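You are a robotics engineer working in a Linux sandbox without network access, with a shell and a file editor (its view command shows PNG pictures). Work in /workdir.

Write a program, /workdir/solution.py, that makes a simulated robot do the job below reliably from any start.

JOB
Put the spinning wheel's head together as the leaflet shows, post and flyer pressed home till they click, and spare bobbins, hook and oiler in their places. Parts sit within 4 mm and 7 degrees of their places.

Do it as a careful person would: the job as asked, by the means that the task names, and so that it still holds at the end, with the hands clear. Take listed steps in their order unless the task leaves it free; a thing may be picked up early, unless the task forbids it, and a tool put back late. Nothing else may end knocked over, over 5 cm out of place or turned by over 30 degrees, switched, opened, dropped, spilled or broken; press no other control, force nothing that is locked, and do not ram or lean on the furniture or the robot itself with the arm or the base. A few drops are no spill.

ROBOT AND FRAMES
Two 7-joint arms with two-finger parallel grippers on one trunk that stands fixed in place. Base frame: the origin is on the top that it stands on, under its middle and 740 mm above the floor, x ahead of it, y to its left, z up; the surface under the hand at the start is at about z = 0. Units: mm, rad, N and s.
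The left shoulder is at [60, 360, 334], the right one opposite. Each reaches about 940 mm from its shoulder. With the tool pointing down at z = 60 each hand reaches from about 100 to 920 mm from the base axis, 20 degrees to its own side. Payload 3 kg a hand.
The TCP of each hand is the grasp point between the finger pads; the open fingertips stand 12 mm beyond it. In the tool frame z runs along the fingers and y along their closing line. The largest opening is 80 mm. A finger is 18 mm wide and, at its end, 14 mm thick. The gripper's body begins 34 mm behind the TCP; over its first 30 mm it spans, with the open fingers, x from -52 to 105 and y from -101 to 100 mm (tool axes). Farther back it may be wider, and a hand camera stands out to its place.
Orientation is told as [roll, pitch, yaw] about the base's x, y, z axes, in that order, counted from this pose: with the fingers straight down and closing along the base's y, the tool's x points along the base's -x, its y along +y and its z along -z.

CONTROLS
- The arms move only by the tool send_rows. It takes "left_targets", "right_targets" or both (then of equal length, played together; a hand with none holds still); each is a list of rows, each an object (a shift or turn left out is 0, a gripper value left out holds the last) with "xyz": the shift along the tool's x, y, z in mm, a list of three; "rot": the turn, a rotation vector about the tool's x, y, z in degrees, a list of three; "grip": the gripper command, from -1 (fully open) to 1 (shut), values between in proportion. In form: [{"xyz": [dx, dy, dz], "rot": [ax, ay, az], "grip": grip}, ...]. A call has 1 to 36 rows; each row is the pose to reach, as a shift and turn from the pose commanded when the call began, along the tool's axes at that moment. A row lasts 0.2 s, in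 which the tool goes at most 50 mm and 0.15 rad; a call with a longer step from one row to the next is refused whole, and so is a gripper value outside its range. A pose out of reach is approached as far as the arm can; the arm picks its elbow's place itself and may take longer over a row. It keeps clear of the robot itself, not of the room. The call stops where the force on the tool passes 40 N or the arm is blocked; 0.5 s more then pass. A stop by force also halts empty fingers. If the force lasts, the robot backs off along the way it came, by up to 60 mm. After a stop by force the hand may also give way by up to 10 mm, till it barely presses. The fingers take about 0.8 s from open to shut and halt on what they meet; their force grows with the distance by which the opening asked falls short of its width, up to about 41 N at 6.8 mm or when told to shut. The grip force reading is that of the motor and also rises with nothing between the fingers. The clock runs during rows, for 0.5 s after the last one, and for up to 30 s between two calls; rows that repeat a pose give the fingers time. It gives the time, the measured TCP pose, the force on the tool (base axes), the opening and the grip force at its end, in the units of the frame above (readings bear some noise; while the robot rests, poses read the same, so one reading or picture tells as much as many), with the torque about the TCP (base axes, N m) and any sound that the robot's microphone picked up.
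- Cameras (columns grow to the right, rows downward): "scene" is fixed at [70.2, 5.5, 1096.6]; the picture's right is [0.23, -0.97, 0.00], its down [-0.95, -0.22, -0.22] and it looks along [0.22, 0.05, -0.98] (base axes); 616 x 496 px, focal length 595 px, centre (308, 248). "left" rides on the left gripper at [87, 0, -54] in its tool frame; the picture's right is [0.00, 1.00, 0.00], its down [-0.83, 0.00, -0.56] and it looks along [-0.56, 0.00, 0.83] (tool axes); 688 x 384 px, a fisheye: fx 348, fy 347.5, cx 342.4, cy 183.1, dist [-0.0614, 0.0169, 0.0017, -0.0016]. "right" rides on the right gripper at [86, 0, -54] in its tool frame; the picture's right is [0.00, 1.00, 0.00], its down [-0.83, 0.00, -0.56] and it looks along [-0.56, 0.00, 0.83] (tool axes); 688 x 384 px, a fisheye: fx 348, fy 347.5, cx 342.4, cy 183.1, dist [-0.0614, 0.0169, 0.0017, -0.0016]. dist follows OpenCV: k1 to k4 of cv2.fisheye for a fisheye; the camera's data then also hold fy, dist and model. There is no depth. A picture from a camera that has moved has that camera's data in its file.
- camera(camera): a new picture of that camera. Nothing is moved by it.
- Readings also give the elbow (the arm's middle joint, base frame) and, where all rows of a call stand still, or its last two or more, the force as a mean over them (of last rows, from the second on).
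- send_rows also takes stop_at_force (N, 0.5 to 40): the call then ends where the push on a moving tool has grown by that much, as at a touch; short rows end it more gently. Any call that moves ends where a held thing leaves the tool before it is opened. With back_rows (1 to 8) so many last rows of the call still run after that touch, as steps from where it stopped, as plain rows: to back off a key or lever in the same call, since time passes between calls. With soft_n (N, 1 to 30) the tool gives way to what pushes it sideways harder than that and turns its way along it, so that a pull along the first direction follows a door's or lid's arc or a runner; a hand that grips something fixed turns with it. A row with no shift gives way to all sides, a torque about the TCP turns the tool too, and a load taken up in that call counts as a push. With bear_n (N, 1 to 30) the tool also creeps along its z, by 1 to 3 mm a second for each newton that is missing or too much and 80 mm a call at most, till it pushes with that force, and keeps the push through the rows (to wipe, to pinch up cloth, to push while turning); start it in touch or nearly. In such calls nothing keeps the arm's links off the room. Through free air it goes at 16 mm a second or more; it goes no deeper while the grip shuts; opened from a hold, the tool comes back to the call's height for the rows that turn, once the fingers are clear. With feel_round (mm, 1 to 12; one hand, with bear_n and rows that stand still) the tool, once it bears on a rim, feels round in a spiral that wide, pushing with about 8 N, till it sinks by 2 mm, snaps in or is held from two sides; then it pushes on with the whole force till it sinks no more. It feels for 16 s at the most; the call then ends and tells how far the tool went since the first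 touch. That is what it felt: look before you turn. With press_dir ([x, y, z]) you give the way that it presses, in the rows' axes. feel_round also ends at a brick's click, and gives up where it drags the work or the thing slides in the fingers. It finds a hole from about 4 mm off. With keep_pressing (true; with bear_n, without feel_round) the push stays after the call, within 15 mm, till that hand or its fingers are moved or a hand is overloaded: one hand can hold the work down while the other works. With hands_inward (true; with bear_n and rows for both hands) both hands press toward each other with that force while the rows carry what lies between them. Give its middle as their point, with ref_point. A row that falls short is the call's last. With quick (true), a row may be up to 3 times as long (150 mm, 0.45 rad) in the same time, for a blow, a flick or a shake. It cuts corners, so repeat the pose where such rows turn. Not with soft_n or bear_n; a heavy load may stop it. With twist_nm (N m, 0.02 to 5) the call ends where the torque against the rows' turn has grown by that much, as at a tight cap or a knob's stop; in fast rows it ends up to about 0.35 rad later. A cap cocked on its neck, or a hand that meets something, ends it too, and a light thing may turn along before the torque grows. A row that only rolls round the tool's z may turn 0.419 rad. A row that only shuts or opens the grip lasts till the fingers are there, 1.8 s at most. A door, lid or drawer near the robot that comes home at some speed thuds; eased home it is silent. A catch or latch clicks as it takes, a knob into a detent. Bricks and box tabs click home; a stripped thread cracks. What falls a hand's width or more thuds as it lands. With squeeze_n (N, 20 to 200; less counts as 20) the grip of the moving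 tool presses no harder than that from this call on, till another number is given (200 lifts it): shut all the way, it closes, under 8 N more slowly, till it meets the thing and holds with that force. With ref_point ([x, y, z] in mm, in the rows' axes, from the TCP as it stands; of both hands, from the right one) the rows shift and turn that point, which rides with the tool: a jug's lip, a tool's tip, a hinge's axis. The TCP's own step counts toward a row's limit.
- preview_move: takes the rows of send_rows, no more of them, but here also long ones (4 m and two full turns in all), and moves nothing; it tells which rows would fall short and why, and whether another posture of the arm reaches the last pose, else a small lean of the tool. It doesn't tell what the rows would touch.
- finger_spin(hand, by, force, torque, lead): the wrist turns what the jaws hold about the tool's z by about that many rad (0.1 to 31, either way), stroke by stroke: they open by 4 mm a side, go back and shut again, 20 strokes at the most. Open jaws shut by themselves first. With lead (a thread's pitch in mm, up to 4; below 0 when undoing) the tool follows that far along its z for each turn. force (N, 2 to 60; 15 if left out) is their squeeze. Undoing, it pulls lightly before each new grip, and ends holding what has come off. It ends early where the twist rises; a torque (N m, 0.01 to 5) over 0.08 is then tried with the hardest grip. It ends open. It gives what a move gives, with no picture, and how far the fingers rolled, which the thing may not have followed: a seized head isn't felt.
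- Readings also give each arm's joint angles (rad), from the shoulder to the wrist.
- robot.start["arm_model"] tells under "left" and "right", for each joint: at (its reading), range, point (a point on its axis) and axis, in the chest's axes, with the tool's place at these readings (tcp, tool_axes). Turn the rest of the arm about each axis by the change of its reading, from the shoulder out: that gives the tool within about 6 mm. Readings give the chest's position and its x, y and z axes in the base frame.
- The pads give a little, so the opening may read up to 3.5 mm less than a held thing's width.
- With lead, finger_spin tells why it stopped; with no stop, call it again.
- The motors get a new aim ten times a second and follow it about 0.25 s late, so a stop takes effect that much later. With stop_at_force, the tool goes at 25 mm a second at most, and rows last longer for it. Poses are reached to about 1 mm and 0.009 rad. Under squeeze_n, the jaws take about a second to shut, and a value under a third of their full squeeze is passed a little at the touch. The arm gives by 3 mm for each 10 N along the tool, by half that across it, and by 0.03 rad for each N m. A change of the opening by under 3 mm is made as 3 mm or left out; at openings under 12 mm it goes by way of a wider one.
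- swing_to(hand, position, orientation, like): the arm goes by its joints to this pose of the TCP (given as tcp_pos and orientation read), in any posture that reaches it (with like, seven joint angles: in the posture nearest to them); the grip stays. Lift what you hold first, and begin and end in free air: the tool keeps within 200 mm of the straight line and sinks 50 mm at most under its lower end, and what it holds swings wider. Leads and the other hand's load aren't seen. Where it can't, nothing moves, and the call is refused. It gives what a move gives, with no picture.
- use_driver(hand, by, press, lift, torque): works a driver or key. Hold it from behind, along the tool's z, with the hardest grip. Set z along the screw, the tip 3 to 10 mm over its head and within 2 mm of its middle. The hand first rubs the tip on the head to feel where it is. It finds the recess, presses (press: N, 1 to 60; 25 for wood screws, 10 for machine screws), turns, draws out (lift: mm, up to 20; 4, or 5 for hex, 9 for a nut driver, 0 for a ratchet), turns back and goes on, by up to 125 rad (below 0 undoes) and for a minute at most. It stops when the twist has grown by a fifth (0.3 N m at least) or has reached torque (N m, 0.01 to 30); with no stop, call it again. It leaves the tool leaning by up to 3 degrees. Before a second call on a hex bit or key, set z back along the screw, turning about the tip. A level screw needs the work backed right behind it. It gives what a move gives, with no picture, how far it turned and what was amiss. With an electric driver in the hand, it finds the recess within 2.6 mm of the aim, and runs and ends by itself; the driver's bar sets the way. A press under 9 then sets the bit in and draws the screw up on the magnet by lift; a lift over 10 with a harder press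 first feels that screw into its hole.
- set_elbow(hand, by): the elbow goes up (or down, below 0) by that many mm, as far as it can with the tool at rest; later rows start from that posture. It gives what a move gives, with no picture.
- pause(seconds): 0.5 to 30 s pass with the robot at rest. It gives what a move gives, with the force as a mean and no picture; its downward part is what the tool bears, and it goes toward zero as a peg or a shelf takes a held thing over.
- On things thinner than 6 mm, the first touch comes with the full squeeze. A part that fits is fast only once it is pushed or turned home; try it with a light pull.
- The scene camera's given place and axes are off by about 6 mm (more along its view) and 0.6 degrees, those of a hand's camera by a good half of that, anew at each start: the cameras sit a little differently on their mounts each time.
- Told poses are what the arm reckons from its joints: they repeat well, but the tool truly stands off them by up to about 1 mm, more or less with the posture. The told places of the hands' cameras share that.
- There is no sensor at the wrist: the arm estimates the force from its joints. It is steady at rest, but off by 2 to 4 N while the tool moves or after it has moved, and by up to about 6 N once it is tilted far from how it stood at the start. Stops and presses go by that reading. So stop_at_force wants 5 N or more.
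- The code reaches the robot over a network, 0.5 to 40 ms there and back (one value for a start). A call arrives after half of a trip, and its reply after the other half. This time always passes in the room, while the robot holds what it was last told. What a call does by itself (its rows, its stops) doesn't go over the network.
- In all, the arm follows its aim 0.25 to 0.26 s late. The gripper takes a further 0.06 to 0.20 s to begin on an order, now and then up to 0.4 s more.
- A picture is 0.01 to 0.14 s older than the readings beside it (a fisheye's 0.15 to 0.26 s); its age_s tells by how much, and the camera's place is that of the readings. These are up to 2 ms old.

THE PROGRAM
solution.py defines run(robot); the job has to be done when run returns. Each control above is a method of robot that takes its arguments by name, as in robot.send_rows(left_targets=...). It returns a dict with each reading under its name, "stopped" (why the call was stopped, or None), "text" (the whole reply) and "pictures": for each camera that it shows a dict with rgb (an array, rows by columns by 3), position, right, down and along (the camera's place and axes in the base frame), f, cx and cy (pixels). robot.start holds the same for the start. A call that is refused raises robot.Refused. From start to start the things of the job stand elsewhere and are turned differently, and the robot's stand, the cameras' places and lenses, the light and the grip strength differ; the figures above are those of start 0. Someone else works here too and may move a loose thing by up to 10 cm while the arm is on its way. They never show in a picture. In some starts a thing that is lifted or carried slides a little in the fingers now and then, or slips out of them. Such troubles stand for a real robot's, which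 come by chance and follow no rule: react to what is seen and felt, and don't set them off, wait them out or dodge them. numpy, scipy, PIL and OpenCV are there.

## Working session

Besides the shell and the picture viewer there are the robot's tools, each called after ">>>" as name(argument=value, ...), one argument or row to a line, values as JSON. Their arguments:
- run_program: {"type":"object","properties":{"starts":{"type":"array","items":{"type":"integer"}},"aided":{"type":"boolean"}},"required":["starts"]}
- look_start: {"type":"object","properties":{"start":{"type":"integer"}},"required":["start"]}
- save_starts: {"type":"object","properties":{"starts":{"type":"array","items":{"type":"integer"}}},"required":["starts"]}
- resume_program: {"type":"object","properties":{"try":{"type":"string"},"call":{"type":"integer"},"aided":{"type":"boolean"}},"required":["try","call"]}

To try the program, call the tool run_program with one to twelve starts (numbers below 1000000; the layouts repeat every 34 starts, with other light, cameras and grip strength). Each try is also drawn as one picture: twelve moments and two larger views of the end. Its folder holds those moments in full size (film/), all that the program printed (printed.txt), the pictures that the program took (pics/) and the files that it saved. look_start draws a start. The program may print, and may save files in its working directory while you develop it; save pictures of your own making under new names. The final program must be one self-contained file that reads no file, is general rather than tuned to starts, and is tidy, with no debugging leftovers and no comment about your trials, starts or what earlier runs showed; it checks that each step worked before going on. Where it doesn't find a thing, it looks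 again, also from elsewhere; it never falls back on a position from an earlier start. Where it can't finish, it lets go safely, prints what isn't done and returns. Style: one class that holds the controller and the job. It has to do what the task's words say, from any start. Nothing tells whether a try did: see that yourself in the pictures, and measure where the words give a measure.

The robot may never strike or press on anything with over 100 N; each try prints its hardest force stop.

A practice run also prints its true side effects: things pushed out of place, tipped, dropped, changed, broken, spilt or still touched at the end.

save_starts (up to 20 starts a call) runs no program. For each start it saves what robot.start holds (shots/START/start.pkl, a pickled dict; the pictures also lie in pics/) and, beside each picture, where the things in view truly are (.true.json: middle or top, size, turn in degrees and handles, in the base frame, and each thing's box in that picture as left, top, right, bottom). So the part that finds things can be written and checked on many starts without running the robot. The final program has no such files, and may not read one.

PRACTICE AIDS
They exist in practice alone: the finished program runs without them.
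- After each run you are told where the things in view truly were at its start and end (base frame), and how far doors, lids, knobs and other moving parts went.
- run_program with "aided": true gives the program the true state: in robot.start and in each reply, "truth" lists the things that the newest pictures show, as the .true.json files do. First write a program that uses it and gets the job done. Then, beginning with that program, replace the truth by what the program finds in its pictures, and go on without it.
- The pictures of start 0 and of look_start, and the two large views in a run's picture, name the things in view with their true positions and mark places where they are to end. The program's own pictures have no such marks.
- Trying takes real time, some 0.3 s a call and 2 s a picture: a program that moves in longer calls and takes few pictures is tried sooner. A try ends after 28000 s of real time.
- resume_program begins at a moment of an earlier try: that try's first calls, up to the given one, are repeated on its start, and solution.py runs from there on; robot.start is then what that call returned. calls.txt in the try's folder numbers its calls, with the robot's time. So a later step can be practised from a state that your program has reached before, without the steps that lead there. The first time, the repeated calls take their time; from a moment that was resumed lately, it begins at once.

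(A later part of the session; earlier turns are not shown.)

View /workdir/my/v.png

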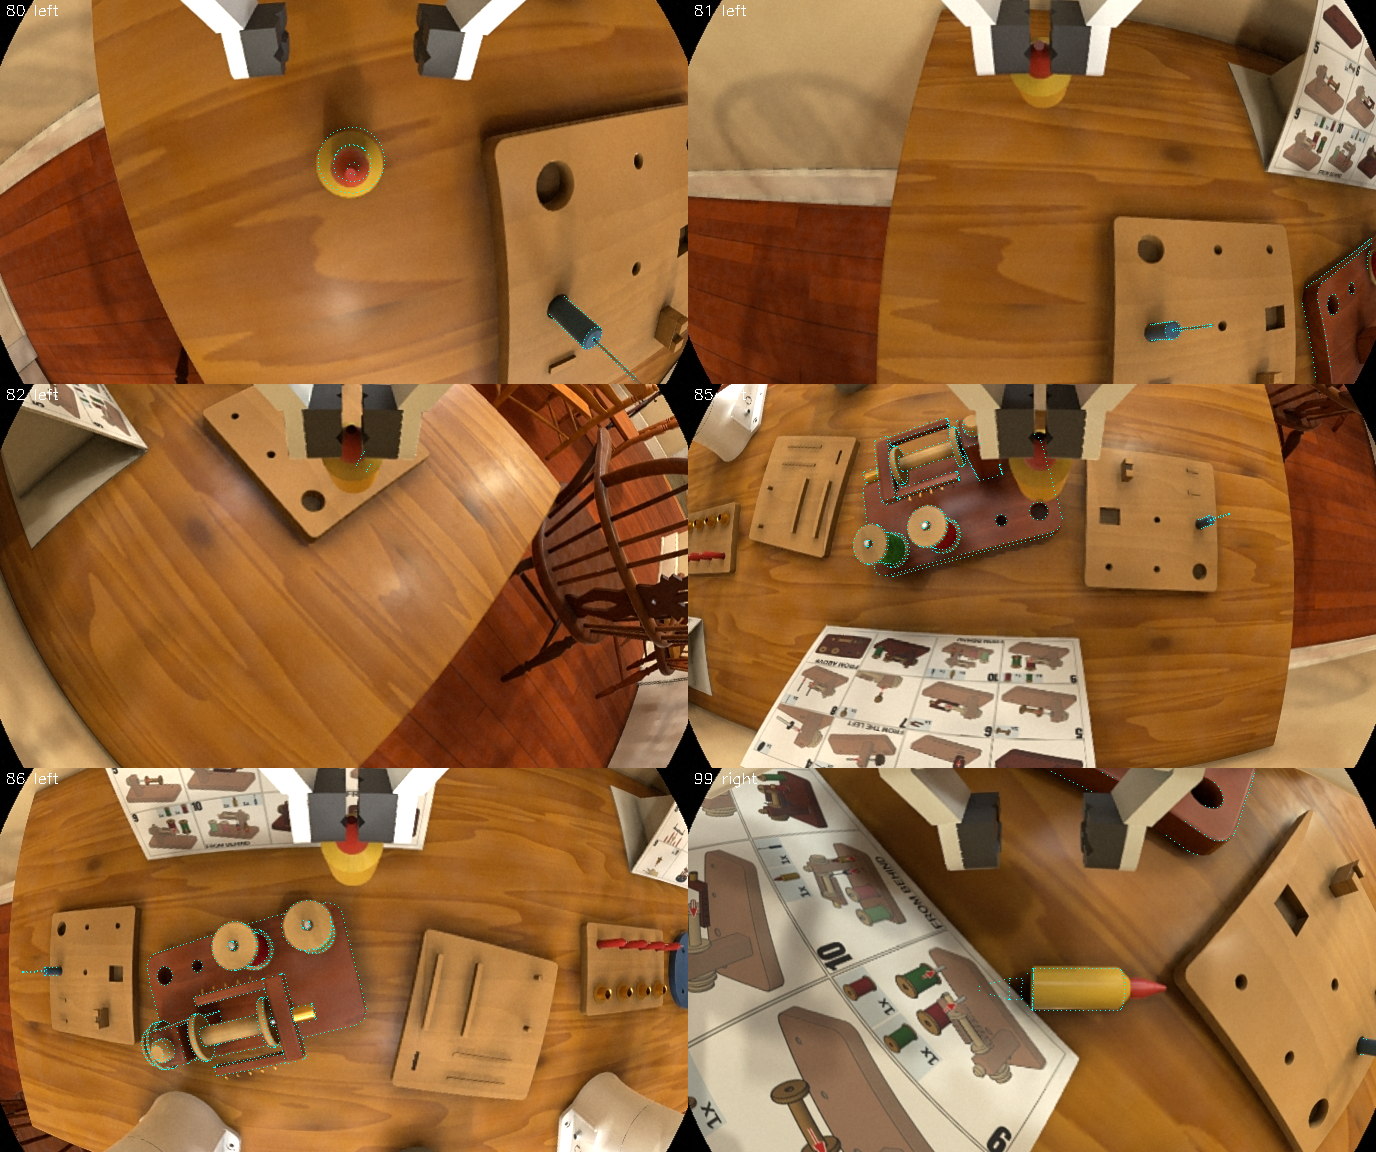

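```bash
cd /workdir/my; ls; wc -l src/*; cat build.sh ed.py
```

```text
__pycache__
build.sh
c1.py
c2.py
c3.py
c4.py
c5.py
c6.py
c7.py
c8.py
c9.py
cal0.npy
cal0.py
cal10.pkl
d1.py
d2.py
dev.py
devjob.py
devsol.py
diag.py
dims.py
dry.py
dry1.txt
ed.py
exp1.py
exp_gap.py
exp_gap2.py
f1.py
f2.py
f3.py
f4.py
f5.py
fake.py
final.py
ft.py
g1.py
g10.py
g2.py
g3.py
g4.py
g5.py
g6.py
g7.py
g8.py
g8_28.pkl
g9.py
h1.py
h2.py
h3.py
h4.py
hv.py
kin.py
leaf.png
lib.py
log.py
lv.sh
m0.png
m1.png
m2.png
m3.png
m4.png
m5.png
m6.py
meas.py
mont.py
o1.txt
o2.txt
o_emptybobbin.png
o_flyer.png
o_greenbobbin.png
o_hook.png
o_innerpin.png
o_knob.png
o_oiler.png
o_post.png
o_redbobbin.png
o_spindle.png
o_washer.png
rails.py
rect.py
show.py
sol.py
src
src_022
st.py
stats.py
sv.py
t.py
t1.py
t10.py
t11.py
t12.py
t13.py
t14.py
t15.py
t16.py
t17.py
t18.py
t2.py
t3.py
t4.py
t5.py
t6.py
t7.py
t8.py
t9.py
tab.py
tab2.py
top.py
v.png
v1.png
vt.py
w0.pkl
w1.py
w2.py
   197 src/1_geom.py
   221 src/2_models.py
   237 src/3_vision.py
   188 src/4_arm.py
   310 src/5_job.py
   131 src/6_see.py
   243 src/6_tfind.py
   150 src/7_handle.py
   446 src/8_do.py
  2123 total
#!/bin/bash
cd /workdir/my; python3 - <<'Q'
import glob
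s='\n\n'.join(open(f).read().rstrip('\n')+'\n' for f in sorted(glob.glob('src/*.py')))
open('sol.py','w').write(s)
open('final.py','w').write(''.join(l for l in s.splitlines(True) if '#DBG' not in l))
Q
import re
def sub(f,a,b):
    f='/workdir/my/src/'+f; s=open(f).read(); assert s.count(a)==1,(f,a,s.count(a)); open(f,'w').write(s.replace(a,b))
def method(f,name,new):
    """replace a method (up to the next def/section at the same indent)"""
    f='/workdir/my/src/'+f; s=open(f).read(); m=re.search(r'^( *)def %s\('%name,s,re.M); assert m,name
    ind=m.group(1); n=re.compile(r'^(?:%s(?:def |# ---)|[^ \n])'%ind,re.M).search(s,s.index('\n',m.end())+1)
    end=n.start() if n else len(s); old=s[m.start():end]; tail=old[len(old.rstrip('\n')):]
    open(f,'w').write(s[:m.start()]+(new.strip('\n')+tail if new.strip() else '')+s[end:])
```

```bash
cd /workdir/my; cat src/1_geom.py src/2_models.py
```

```text
"""Assemble the spinning wheel's head as its leaflet shows.

Every thing is known by a small solid model. The models are matched to the
pictures to find the things, and they serve to keep the arms clear of them.
Lengths are in mm; a pose is a 4 x 4 matrix; a part's own z runs along its axis.
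"""
from collections import namedtuple
from contextlib import suppress
from copy import copy
from functools import partial
from heapq import merge
from itertools import islice, product
from types import SimpleNamespace

import cv2
import numpy as np
from scipy import ndimage
from scipy.spatial.transform import Rotation
from scipy.stats import theilslopes

X, Y, Z = np.eye(3)


# ---------------------------------------------------------------- poses

def shift(x=0.0, y=0.0, z=0.0):
    T = np.eye(4)
    T[:3, 3] = x, y, z
    return T


def turn(axis, degrees):
    T = np.eye(4)
    T[:3, :3] = Rotation.from_rotvec(np.radians(degrees) * np.asarray(axis, float)).as_matrix()
    return T


def twist(v):
    """The pose of a shift (three values) and a rotation vector (three more)."""
    T = shift(*v[:3])
    T[:3, :3] = Rotation.from_rotvec(v[3:6]).as_matrix()
    return T


def untwist(T):
    return np.r_[T[:3, 3], Rotation.from_matrix(T[:3, :3]).as_rotvec()]


def inverse(T):
    out = np.zeros_like(T)
    out[..., :3, :3] = np.swapaxes(T[..., :3, :3], -1, -2)
    out[..., :3, 3] = -np.einsum('...ji,...j->...i', T[..., :3, :3], T[..., :3, 3])
    out[..., 3, 3] = 1
    return out


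def carry(T, points):
    """Points (n, 3) taken through one pose or through a stack of poses."""
    return np.asarray(points, float) @ np.swapaxes(T[..., :3, :3], -1, -2) + T[..., None, :3, 3]


def spot(T, point=(0, 0, 0)):
    return T[..., :3, :3] @ np.asarray(point, float) + T[..., :3, 3]


def unit(v):
    return v / np.maximum(np.linalg.norm(v, axis=-1, keepdims=True), 1e-9)


def frame(origin, z, x_hint):
    z = unit(np.asarray(z, float))
    y = unit(np.cross(z, x_hint))
    T = shift(*origin)
    T[:3, :3] = np.c_[np.cross(y, z), y, z]
    return T


def levelled(T):
    """The nearest pose that stands flat on the table."""
    return frame(spot(T) * (1, 1, 0), Z, T[:3, 0])


def between(A, B, share):
    return A @ twist(share * untwist(inverse(A) @ B))


def angle(a, b):
    return np.degrees(np.arccos(np.clip(np.sum(unit(a) * unit(b), -1), -1, 1)))


# ---------------------------------------------------------------- solids

Solid = namedtuple('Solid', 'pose half round top fillet corner stuff')
Rim = namedtuple('Rim', 'pose half round')
Solids = namedtuple('Solids', 'axes centre half round')


def box(x, y, z, stuff, fillet=0.0, corner=0.0, at=np.eye(4)):
    span = np.array([x, y, z], float)
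    return Solid(at @ shift(*span.mean(1)), np.ptp(span, axis=1) / 2, False, 0.0, fillet, corner, stuff)


def rod(z0, z1, radius, stuff, top=None, fillet=0.0, at=np.eye(4)):
    """A cylinder along z, or a cone if the radius at its top is given."""
    half = np.array([radius, radius, (z1 - z0) / 2], float)
    return Solid(at @ shift(z=(z0 + z1) / 2), half, True, radius if top is None else top, fillet, 0.0, stuff)


def hole(at, width, length=None):
    """The rim of a round or oblong hole that opens toward the z of its pose."""
    return Rim(at, np.array([length or width, width]) / 2, length is None)


def pack(placed):
    """Pairs of a pose and a list of solids, as arrays."""
    poses = np.array([T @ s.pose for T, solids in placed for s in solids]).reshape(-1, 4, 4)
    flat = [s for _, solids in placed for s in solids]
    half = np.array([[(s.half[0] + s.top) / 2] * 2 + [s.half[2]] if s.round else s.half for s in flat])
    return Solids(poses[:, :3, :3], poses[:, :3, 3], half.reshape(-1, 3), np.array([s.round for s in flat], bool))


def pick_out(solids, keep):
    return Solids(*(a[keep] for a in solids))


def local(solids, points):
    """Points (n, 3) in the axes of each solid: three arrays (n, m)."""
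    origin = np.einsum('mji,mj->im', solids.axes, solids.centre)
    return [(points @ solids.axes[:, :, i].T - origin[i]).astype(np.float32) for i in range(3)]


def distances(solids, points):
    """Signed distance from each point to each solid."""
    x, y, z = local(solids, points)
    hx, hy, hz = solids.half.T.astype(np.float32)
    a = np.where(solids.round, np.hypot(x, y), np.abs(x)) - hx
    b = np.where(solids.round, np.float32(-1e4), np.abs(y) - hy)
    c = np.abs(z) - hz
    outside = np.sqrt(np.maximum(a, 0) ** 2 + np.maximum(b, 0) ** 2 + np.maximum(c, 0) ** 2)
    return outside + np.minimum(np.maximum(np.maximum(a, b), c), 0)


def clearance(solids, centres, radii, enough=40.0):
    """Least gap between each set of balls (k, n, 3) and the solids, at most `enough`."""
    gaps = np.full(len(centres), float(enough))
    for i in range(0, len(centres), 16):
        points = centres[i:i + 16].reshape(-1, 3)
        reach = np.tile(radii, len(points) // len(radii))
        middle = (points.min(0) + points.max(0)) / 2
        span = (np.linalg.norm(points - middle, axis=1) + reach).max()
        near = pick_out(solids, distances(solids, middle[None])[0] < span + enough)
        if len(near.centre):
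            gap = (distances(near, points).min(1) - reach).reshape(-1, len(radii)).min(1)
            gaps[i:i + 16] = np.minimum(gap, enough)
    return gaps


def hidden(solids, eye, points, slack=0.7):
    """Whether a solid lies on the line from each point to the eye."""
    if not len(points) or not len(solids.centre):
        return np.zeros(len(points), bool)
    start = local(solids, points + slack * unit(eye - points))
    step = [e - s for e, s in zip(local(solids, eye[None]), start)]
    half = np.maximum(solids.half.T - 0.15, 0.05).astype(np.float32)
    with np.errstate(divide='ignore', invalid='ignore'):
        ends = [((-h - s) / d, (h - s) / d) for h, s, d in zip(half, start, step)]
        enter, leave = [np.minimum(*e) for e in ends], [np.maximum(*e) for e in ends]
        a = step[0] ** 2 + step[1] ** 2
        b = start[0] * step[0] + start[1] * step[1]
        root = np.sqrt(b * b - a * (start[0] ** 2 + start[1] ** 2 - half[0] ** 2))
        first = np.where(solids.round, (-b - root) / a, np.maximum(enter[0], enter[1]))
        last = np.where(solids.round, (-b + root) / a, np.minimum(leave[0], leave[1]))
        return (np.maximum(np.maximum(first, enter[2]), 0) < np.minimum(np.minimum(last, leave[2]), 1)).any(1)


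def fill(solids, size=6.0):
    """Balls (x, y, z, radius) that cover the outside of some solids."""
    balls = []
    for s in solids:
        r = min(size, s.half[:2].min())
        inner = np.maximum(s.half - r, 0)
        axes = [np.linspace(-h, h, int(np.ceil(h / max(r, 3) * 1.2)) + 1) for h in inner]
        if s.round:
            ring = np.linspace(0, 2 * np.pi, max(int(inner[0] / r * 4), 1), endpoint=False)
            points = np.array([(inner[0] * np.cos(a), inner[0] * np.sin(a), z) for a in ring for z in axes[2]])
        else:
            points = np.stack(np.meshgrid(*axes), -1).reshape(-1, 3)
            points = points[(np.abs(points) >= inner - 1e-6).any(1)]
        balls.append(np.c_[carry(s.pose, points), np.full(len(points), r)])
    return np.vstack(balls)


def lowest(solids):
    """The height of the lowest point of some solids."""
    up = np.abs(solids.axes[:, 2])
    of_rods = up[:, 2] * solids.half[:, 2] + np.hypot(up[:, 0], up[:, 1]) * solids.half[:, 0]
    return (solids.centre[:, 2] - np.where(solids.round, of_rods, np.sum(up * solids.half, 1))).min()
# ---------------------------------------------------------------- the things

Model = namedtuple('Model', 'solids rims')
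ALONG_X = turn(Y, 90)
FLIP = turn(X, 180)
BASE_TOP, BOARD_TOP = 30.0, 20.0
MORTISE, OILER_HOLE, HOOK_HOLE = (-60, -40), (-115, 45), (-60, 45)
PIN_HOLES = (25, 45), (105, 45)
POST_TOP, BORE, TENON = 128.0, 96.0, 23.0
SHAFT, WHORL = 146.0, 24.0


def bobbin(stuff, radius):
    return Model([rod(-42.5, -35.3, 25.7, 'beech', fillet=2), rod(-35.3, 35.3, radius, stuff),
                  rod(35.3, 42.5, 25.7, 'beech', fillet=2)],
                 [hole(shift(z=42.5), 9.6), hole(FLIP @ shift(z=42.5), 9.6)])


def slab(length, width, height, stuff, fillet=0.0, corner=0.0, at=np.eye(4)):
    return box((-length / 2, length / 2), (-width / 2, width / 2), (0, height), stuff, fillet, corner, at)


PIN = Model([rod(-59, 58.5, 4, 'steel', fillet=0.5)], [])
MODELS = {
    'base': Model([slab(290, 160, BASE_TOP, 'mahogany', 4, 20)],
                  [hole(shift(*MORTISE, BASE_TOP), 24.3, 30.4), hole(shift(*OILER_HOLE, BASE_TOP), 25.8),
                   hole(shift(*HOOK_HOLE, BASE_TOP), 15.8)] + [hole(shift(*p, BASE_TOP), 9.4) for p in PIN_HOLES]),
    'spindle board': Model([slab(220, 215, BOARD_TOP, 'beech', 1.7, 8), box((45, 57), (-82.5, -52.5), (20, 49), 'beech')],
                           [hole(shift(-75, 77.5, BOARD_TOP), 26.2), hole(shift(0, 2.5, BOARD_TOP), 9.6),
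                            hole(shift(75, 2.5, BOARD_TOP), 24.4, 30.6)]),
    'bobbin board': Model([slab(220, 215, BOARD_TOP, 'beech', 1.7, 8)]
                          + [box((x, x + 6), (-22, 78), (20, 32), 'beech') for x in (-88, -30)], []),
    'post': Model([box((-18, 18), (-20, 20), (0, POST_TOP), 'mahogany', 4),
                   box((-15, 15), (-12, 12), (-TENON, 0), 'mahogany', 1)],
                  [hole(turn(Z, a) @ shift(18, 0, BORE) @ ALONG_X, d) for a in (0, 180) for d in (8.6, 17.3)]
                  + [hole(shift(z=POST_TOP), 9)]),
    'spindle': Model([rod(-24, -20.8, 21, 'beech'), rod(-20.8, -12.3, 15.2, 'beech'), rod(-12.3, -9.8, 26.8, 'beech'),
                      rod(-9.8, -3, 19, 'beech'), rod(-3, 0, 27, 'beech'), rod(0, SHAFT, 4, 'steel', fillet=1.5)], []),
    'washer': Model([rod(-2.5, 2.5, 14, 'black', fillet=0.5)], [hole(shift(z=2.5), 10), hole(FLIP @ shift(z=2.5), 10)]),
    'empty bobbin': bobbin('beech', 10.3),
    'red bobbin': bobbin('red', 21.4),
    'green bobbin': bobbin('green', 21.4),
    'flyer': Model([box((-8.5, 8.5), (-43.5, 43.5), (0, 20), 'mahogany', 2), rod(20, 40, 8, 'brass'),
                    box((-5, 5), (-43.5, -33), (-80, 0), 'mahogany', 2), box((-5, 5), (33, 43.5), (-80, 0), 'mahogany', 2)],
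                   [hole(FLIP, 9.5)]),
    'knob': Model([rod(-18, 0, 3.8, 'beech'), rod(0, 5, 6.7, 'beech', top=11), rod(5, 16.6, 11, 'beech'),
                   rod(16.6, 22, 11, 'beech', top=7)], []),
    'inner pin': PIN,
    'outer pin': PIN,
    'hook': Model([rod(0, 54, 7, 'blue', fillet=1), rod(54, 108, 0.8, 'steel')], []),
    'oiler': Model([rod(0, 50, 12, 'yellow', fillet=1), rod(50, 56, 12, 'yellow', top=6), rod(56, 63, 6, 'red'),
                    rod(63, 80, 6, 'red', top=1.6)], []),
}

TOPS = {'base': BASE_TOP, 'spindle board': BOARD_TOP, 'bobbin board': BOARD_TOP}

# The seats that the boards have for their parts.
SEATS = {
    'spindle board': {'spindle': shift(-60.3, -67.5, 47) @ ALONG_X, 'hook': shift(-75, 2.5, 6),
                      'inner pin': shift(0, 77.5, 65), 'outer pin': shift(75, 77.5, 65)},
    'bobbin board': {'washer': shift(-85, -66.7, 25) @ ALONG_X, 'empty bobbin': shift(12.5, -65.5, 45.7) @ ALONG_X,
                     'flyer': shift(-16.8, 27.3, 38) @ ALONG_X,
                     'red bobbin': shift(70, 2.6, 62.5), 'green bobbin': shift(70, 77.6, 62.5)},
}

# How a thing may rest on a flat top: the tilt of its axis, and its roll about that axis.
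UPRIGHT_OR_LYING = (0, 0), (90, 0)
RESTS = {'post': ((0, 0), (180, 0), (90, 0), (90, 90)), 'spindle': ((0, 0), (99, 0)), 'flyer': ((88, 0),),
         'knob': ((0, 0), (180, 0), (78, 0)), 'inner pin': ((90, 0),), 'outer pin': ((90, 0),),
         **dict.fromkeys(('washer', 'empty bobbin', 'red bobbin', 'green bobbin', 'hook', 'oiler'), UPRIGHT_OR_LYING),
         **dict.fromkeys(TOPS, ((0, 0),))}

# The tilts at which a part is set down, so that it neither rolls nor topples.
STEADY = {'post': (0, 90), 'knob': (0,), 'oiler': (0,), 'hook': (0, 90), 'spindle': (0,), 'washer': (0,),
          **dict.fromkeys(('empty bobbin', 'red bobbin', 'green bobbin'), (0,))}

# Spots on the base and on a board where a part can be set down.
CLEARINGS = {'base': [(x, y, BASE_TOP) for x in (-15, 40, 95) for y in (-45, 0)],
             'spindle board': [(x, y, BOARD_TOP) for x in (-37, 37) for y in (-15, 35)]}

# Where the parts belong on the base.
POST = shift(*MORTISE, BASE_TOP)
AXLE = POST @ shift(-18, 0, BORE) @ ALONG_X
PLACES = {'post': POST, 'spindle': AXLE, 'washer': AXLE @ shift(z=38.5), 'empty bobbin': AXLE @ shift(z=83.5),
          'flyer': AXLE @ shift(z=130), 'knob': POST @ shift(z=POST_TOP),
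          'inner pin': shift(*PIN_HOLES[0], 65), 'outer pin': shift(*PIN_HOLES[1], 65),
          'red bobbin': shift(*PIN_HOLES[0], 72.5), 'green bobbin': shift(*PIN_HOLES[1], 72.5),
          'oiler': shift(*OILER_HOLE, 6), 'hook': shift(*HOOK_HOLE, 6)}


def short_of(name, mm):
    """The shift that takes a part back along its way in."""
    return shift(z=-mm if name == 'spindle' else mm)


def mouth(name):
    """Where on the base a part's way in begins."""
    return spot(PLACES[name] @ short_of(name, PARTS[name].entry), PARTS[name].tip * Z)


def combined(placed):
    """One model of several, each at its pose."""
    return Model(*([piece._replace(pose=T @ piece.pose) for T, model in placed for piece in model[kind]] for kind in (0, 1)))


def easel(front, width):
    """A leaflet on its stand, from the pose of the middle of its front edge, with x pointing back."""
    sides = -width / 2, width / 2
    return [box((0, 30), sides, (0, 300), 'paper', at=front @ turn(Y, 26.8)), box((40, 200), sides, (0, 70), 'paper', at=front),
            box((100, 170), sides, (0, 190), 'paper', at=front)]


def middle_of(model):
    solids = pack([(np.eye(4), model.solids)])
    return np.average(solids.centre, 0, solids.half.prod(1))


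def resting(model, tilt, roll):
    T = turn(Y, tilt) @ turn(Z, roll)
    return shift(*-spot(T, middle_of(model))[:2], -lowest(pack([(T, model.solids)]))) @ T


def settled(model, T, tops):
    """The pose into which a part tips when it is let down on the table and on some flat solids."""
    balls, middle = fill(model.solids, 4), middle_of(model)
    tips = np.array([np.eye(4)] + [turn(axis, degrees) for axis in ANY_ROLL[::3, :3, 0] for degrees in (1.5, 5)])
    for _ in range(20):
        poses = shift(*spot(T, middle)) @ tips @ shift(*-spot(T, middle)) @ T
        centres = carry(poses, balls[:, :3])
        x, y, _ = local(tops, centres.reshape(-1, 3))
        above = (np.abs(x) < tops.half[:, 0]) & (np.abs(y) < tops.half[:, 1])
        ground = np.max(above * (tops.centre[:, 2] + tops.half[:, 2]), 1).reshape(len(poses), -1)
        lifts = np.max(ground + balls[:, 3] - centres[..., 2], 1)
        best = np.argmin(lifts - 0.2 * (np.arange(len(tips)) == 0))
        T = shift(z=lifts[best]) @ poses[best]
        if not best:
            break
    return T


# A hold is the tool's pose in a part's frame. With the fingers in the way, the part has to be let go
# `early` mm before it is home; a hold whose `early` is None serves only to move the part elsewhere.
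# In a narrow place the fingers come in a pose that is `askew`, and turn the part as they shut.
Hold = namedtuple('Hold', 'pose width cost early askew', defaults=[None])
# A part looks the same after any of its `turns`; its `tip`, a height on its axis, meets the way in `entry` mm before it is home.
Part = namedtuple('Part', 'holds turns squeeze tip entry')
ANY_ROLL = np.array([turn(Z, roll) for roll in range(0, 360, 15)])
HALF_TURNS = ANY_ROLL[::12]
REVERSIBLE = 'washer', 'empty bobbin', 'red bobbin', 'green bobbin', 'inner pin', 'outer pin'
THREADED = 'washer', 'empty bobbin', 'flyer'
ON_AXLE = 'spindle', *THREADED
GOES_ON = {'spindle': ['post'], 'knob': ['post'], 'red bobbin': ['inner pin'], 'green bobbin': ['outer pin'],
           **dict.fromkeys(THREADED, ['post', 'spindle'])}


def holds(height, width, pitches, cost=0.0, short=0.0, rolls=(0,), early=0.0):
    """Holds across a part: down its axis at pitch 0, else leaning over, with the camera on either side."""
    return [Hold(turn(Z, roll) @ shift(z=height) @ turn(Y, side * pitch + 180) @ shift(z=-short), width, cost, early)
            for pitch in pitches for side in ((1, -1) if pitch else (1,)) for roll in rolls]


def low_holds(height, width, pitches, cost, early=0.0):
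    """Holds across a round part that keep the fingertips just off what it lies on."""
    return [hold for pitch in pitches for hold in holds(
        height, width, [pitch], cost, 12 - (width / 2 - 1 - 7 * np.cos(np.radians(pitch))) / np.sin(np.radians(pitch)), early=early)]


def pinches(height, width, radius, cost=0.0, early=0.0):
    """Holds from the side that close along a part's axis."""
    return [Hold(frame((radius, 0, height), -X, side * Y), width, cost, early) for side in (1, -1)]


def skewed(straight, axis, degrees):
    """Holds for which the fingers come turned either way about an axis of the tool."""
    return [hold._replace(askew=hold.pose @ turn(axis, skew), cost=3, early=None) for hold in straight for skew in (degrees, -degrees)]


def opening(hold):
    return min(hold.width + (14 if hold.askew is None else 25), 80)


def post_holds(roll, width):
    def across(z, pitches):
        return holds(z, width, pitches, abs(z - 60) / 40, 9, [roll], None)

    return (holds(110, width, (0, 15, 30, 45, 60, 75), rolls=[roll]) + holds(85, width, (60, 75, 90), rolls=[roll])
            + holds(62, width, (60, 75, 90), 0.2, 6, [roll]) + [hold for z in (10, 37, 62, 90, 120) for hold in across(z, (55, 90, 125))]
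            + skewed(across(20, (90,)) + across(62, (65, 90)) + across(100, (65, 90)), X, 17)
            + skewed(across(8, (105, 120)) + across(120, (60, 75)), Z, 20))


POST_HANDLES = holds(60, 40, (60, 75, 90)) + holds(110, 40, (0, 30, 45, 60, 75)) + holds(110, 36, (0, 30, 45, 60, 75), rolls=[90])
SHAFT_HANDLES = holds(SHAFT - 2, 8, (45, 60, 75))
PIN_PART = Part(holds(48, 8, (0, 15, 30), 0.2) + holds(15, 8, (45, 60), 0.1) + holds(45, 8, (45, 60, 75, 90), 0.4)
                + low_holds(0, 8, (90,), 0.5, None) + low_holds(20, 8, (90, 75), 0.5) + low_holds(48, 8, (90, 75, 62), 1), ANY_ROLL, 200, -59, 24)
SPARE_BOBBIN = Part(holds(39, 52, (0, 15, 30, 45), short=3) + holds(20, 43, (45, 60, 75, 90), 0.6), ANY_ROLL, 200, -42.5, 94)
PARTS = {
    'post': Part(post_holds(0, 40) + post_holds(90, 36), HALF_TURNS, 200, -TENON, TENON),
    'spindle': Part(holds(-10, 54, (105, 120), short=-2) + holds(45, 8, (60, 75, 90, 105, 120), 0.5, early=64)
                    + holds(75, 8, (75, 90, 105), 0.9, early=94), ANY_ROLL, 200, SHAFT, SHAFT),
    'washer': Part(holds(5, 28, (90,), short=8, early=2.5) + holds(4, 28, (75,), short=10, early=5)
                   + pinches(0, 5, 18.5, 0.8, 35) + holds(10.5, 28, (0,), 1.5, early=90), ANY_ROLL, 20, -2.5, 110),
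    'empty bobbin': Part(holds(0, 20.6, (90,)) + holds(-8, 20.6, (75,), 0.3) + holds(8, 20.6, (105,), 0.3)
                         + holds(39, 52, (30, 45, 60, 75, 90), 0.8) + holds(39, 52, (0,), 1.0, 3, early=None)
                         + pinches(39, 7.2, 25, 1.0) + pinches(-39, 7.2, 25, 1.5, 35), ANY_ROLL, 200, -42.5, 105),
    'flyer': Part(holds(31.5, 16, (90, 75), short=3, rolls=(0, 15, -15)) + holds(33, 16, (100, 108), 0.1, 4, (0, 10, -10))
                  + holds(35, 16, (60, 45), 0.4) + holds(31.5, 16, (90,), 0.5, 5.5) + holds(32.5, 16, (78,), 0.6, 7)
                  + [hold._replace(pose=shift(y=38.2) @ hold.pose) for hold in holds(-25, 10.5, (90,), 1, 7, (0, 180), None)],
                  HALF_TURNS, 200, 0, 16),
    'knob': Part(holds(16, 22, (0, 15)) + holds(17, 22, (30, 45, 60)) + holds(13, 22, (75, 90, 105), 0.3, 4)
                 + pinches(2, 40, 5, 0, None), ANY_ROLL, 20, -18, 18),
    'inner pin': PIN_PART,
    'outer pin': PIN_PART,
    'red bobbin': SPARE_BOBBIN,
    'green bobbin': SPARE_BOBBIN,
    'oiler': Part(holds(50, 24, (0, 15), early=4) + holds(47, 24, (30,), early=4) + holds(43, 24, (45, 60, 75), 0.1, early=4)
                  + holds(50, 24, (15, 30), 0.8, early=14) + low_holds(43, 24, (45, 60, 75, 90), 0.8, 14),
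                  ANY_ROLL, 20, 0, 24),
    'hook': Part(holds(46, 14, (40, 50, 60, 70, 80), early=4) + low_holds(42, 14, (45, 60, 75, 90), 0.8, 14)
                 + holds(85, 1.6, (0, 15, 30), 3.0), ANY_ROLL, 200, 0, 24),
}
```

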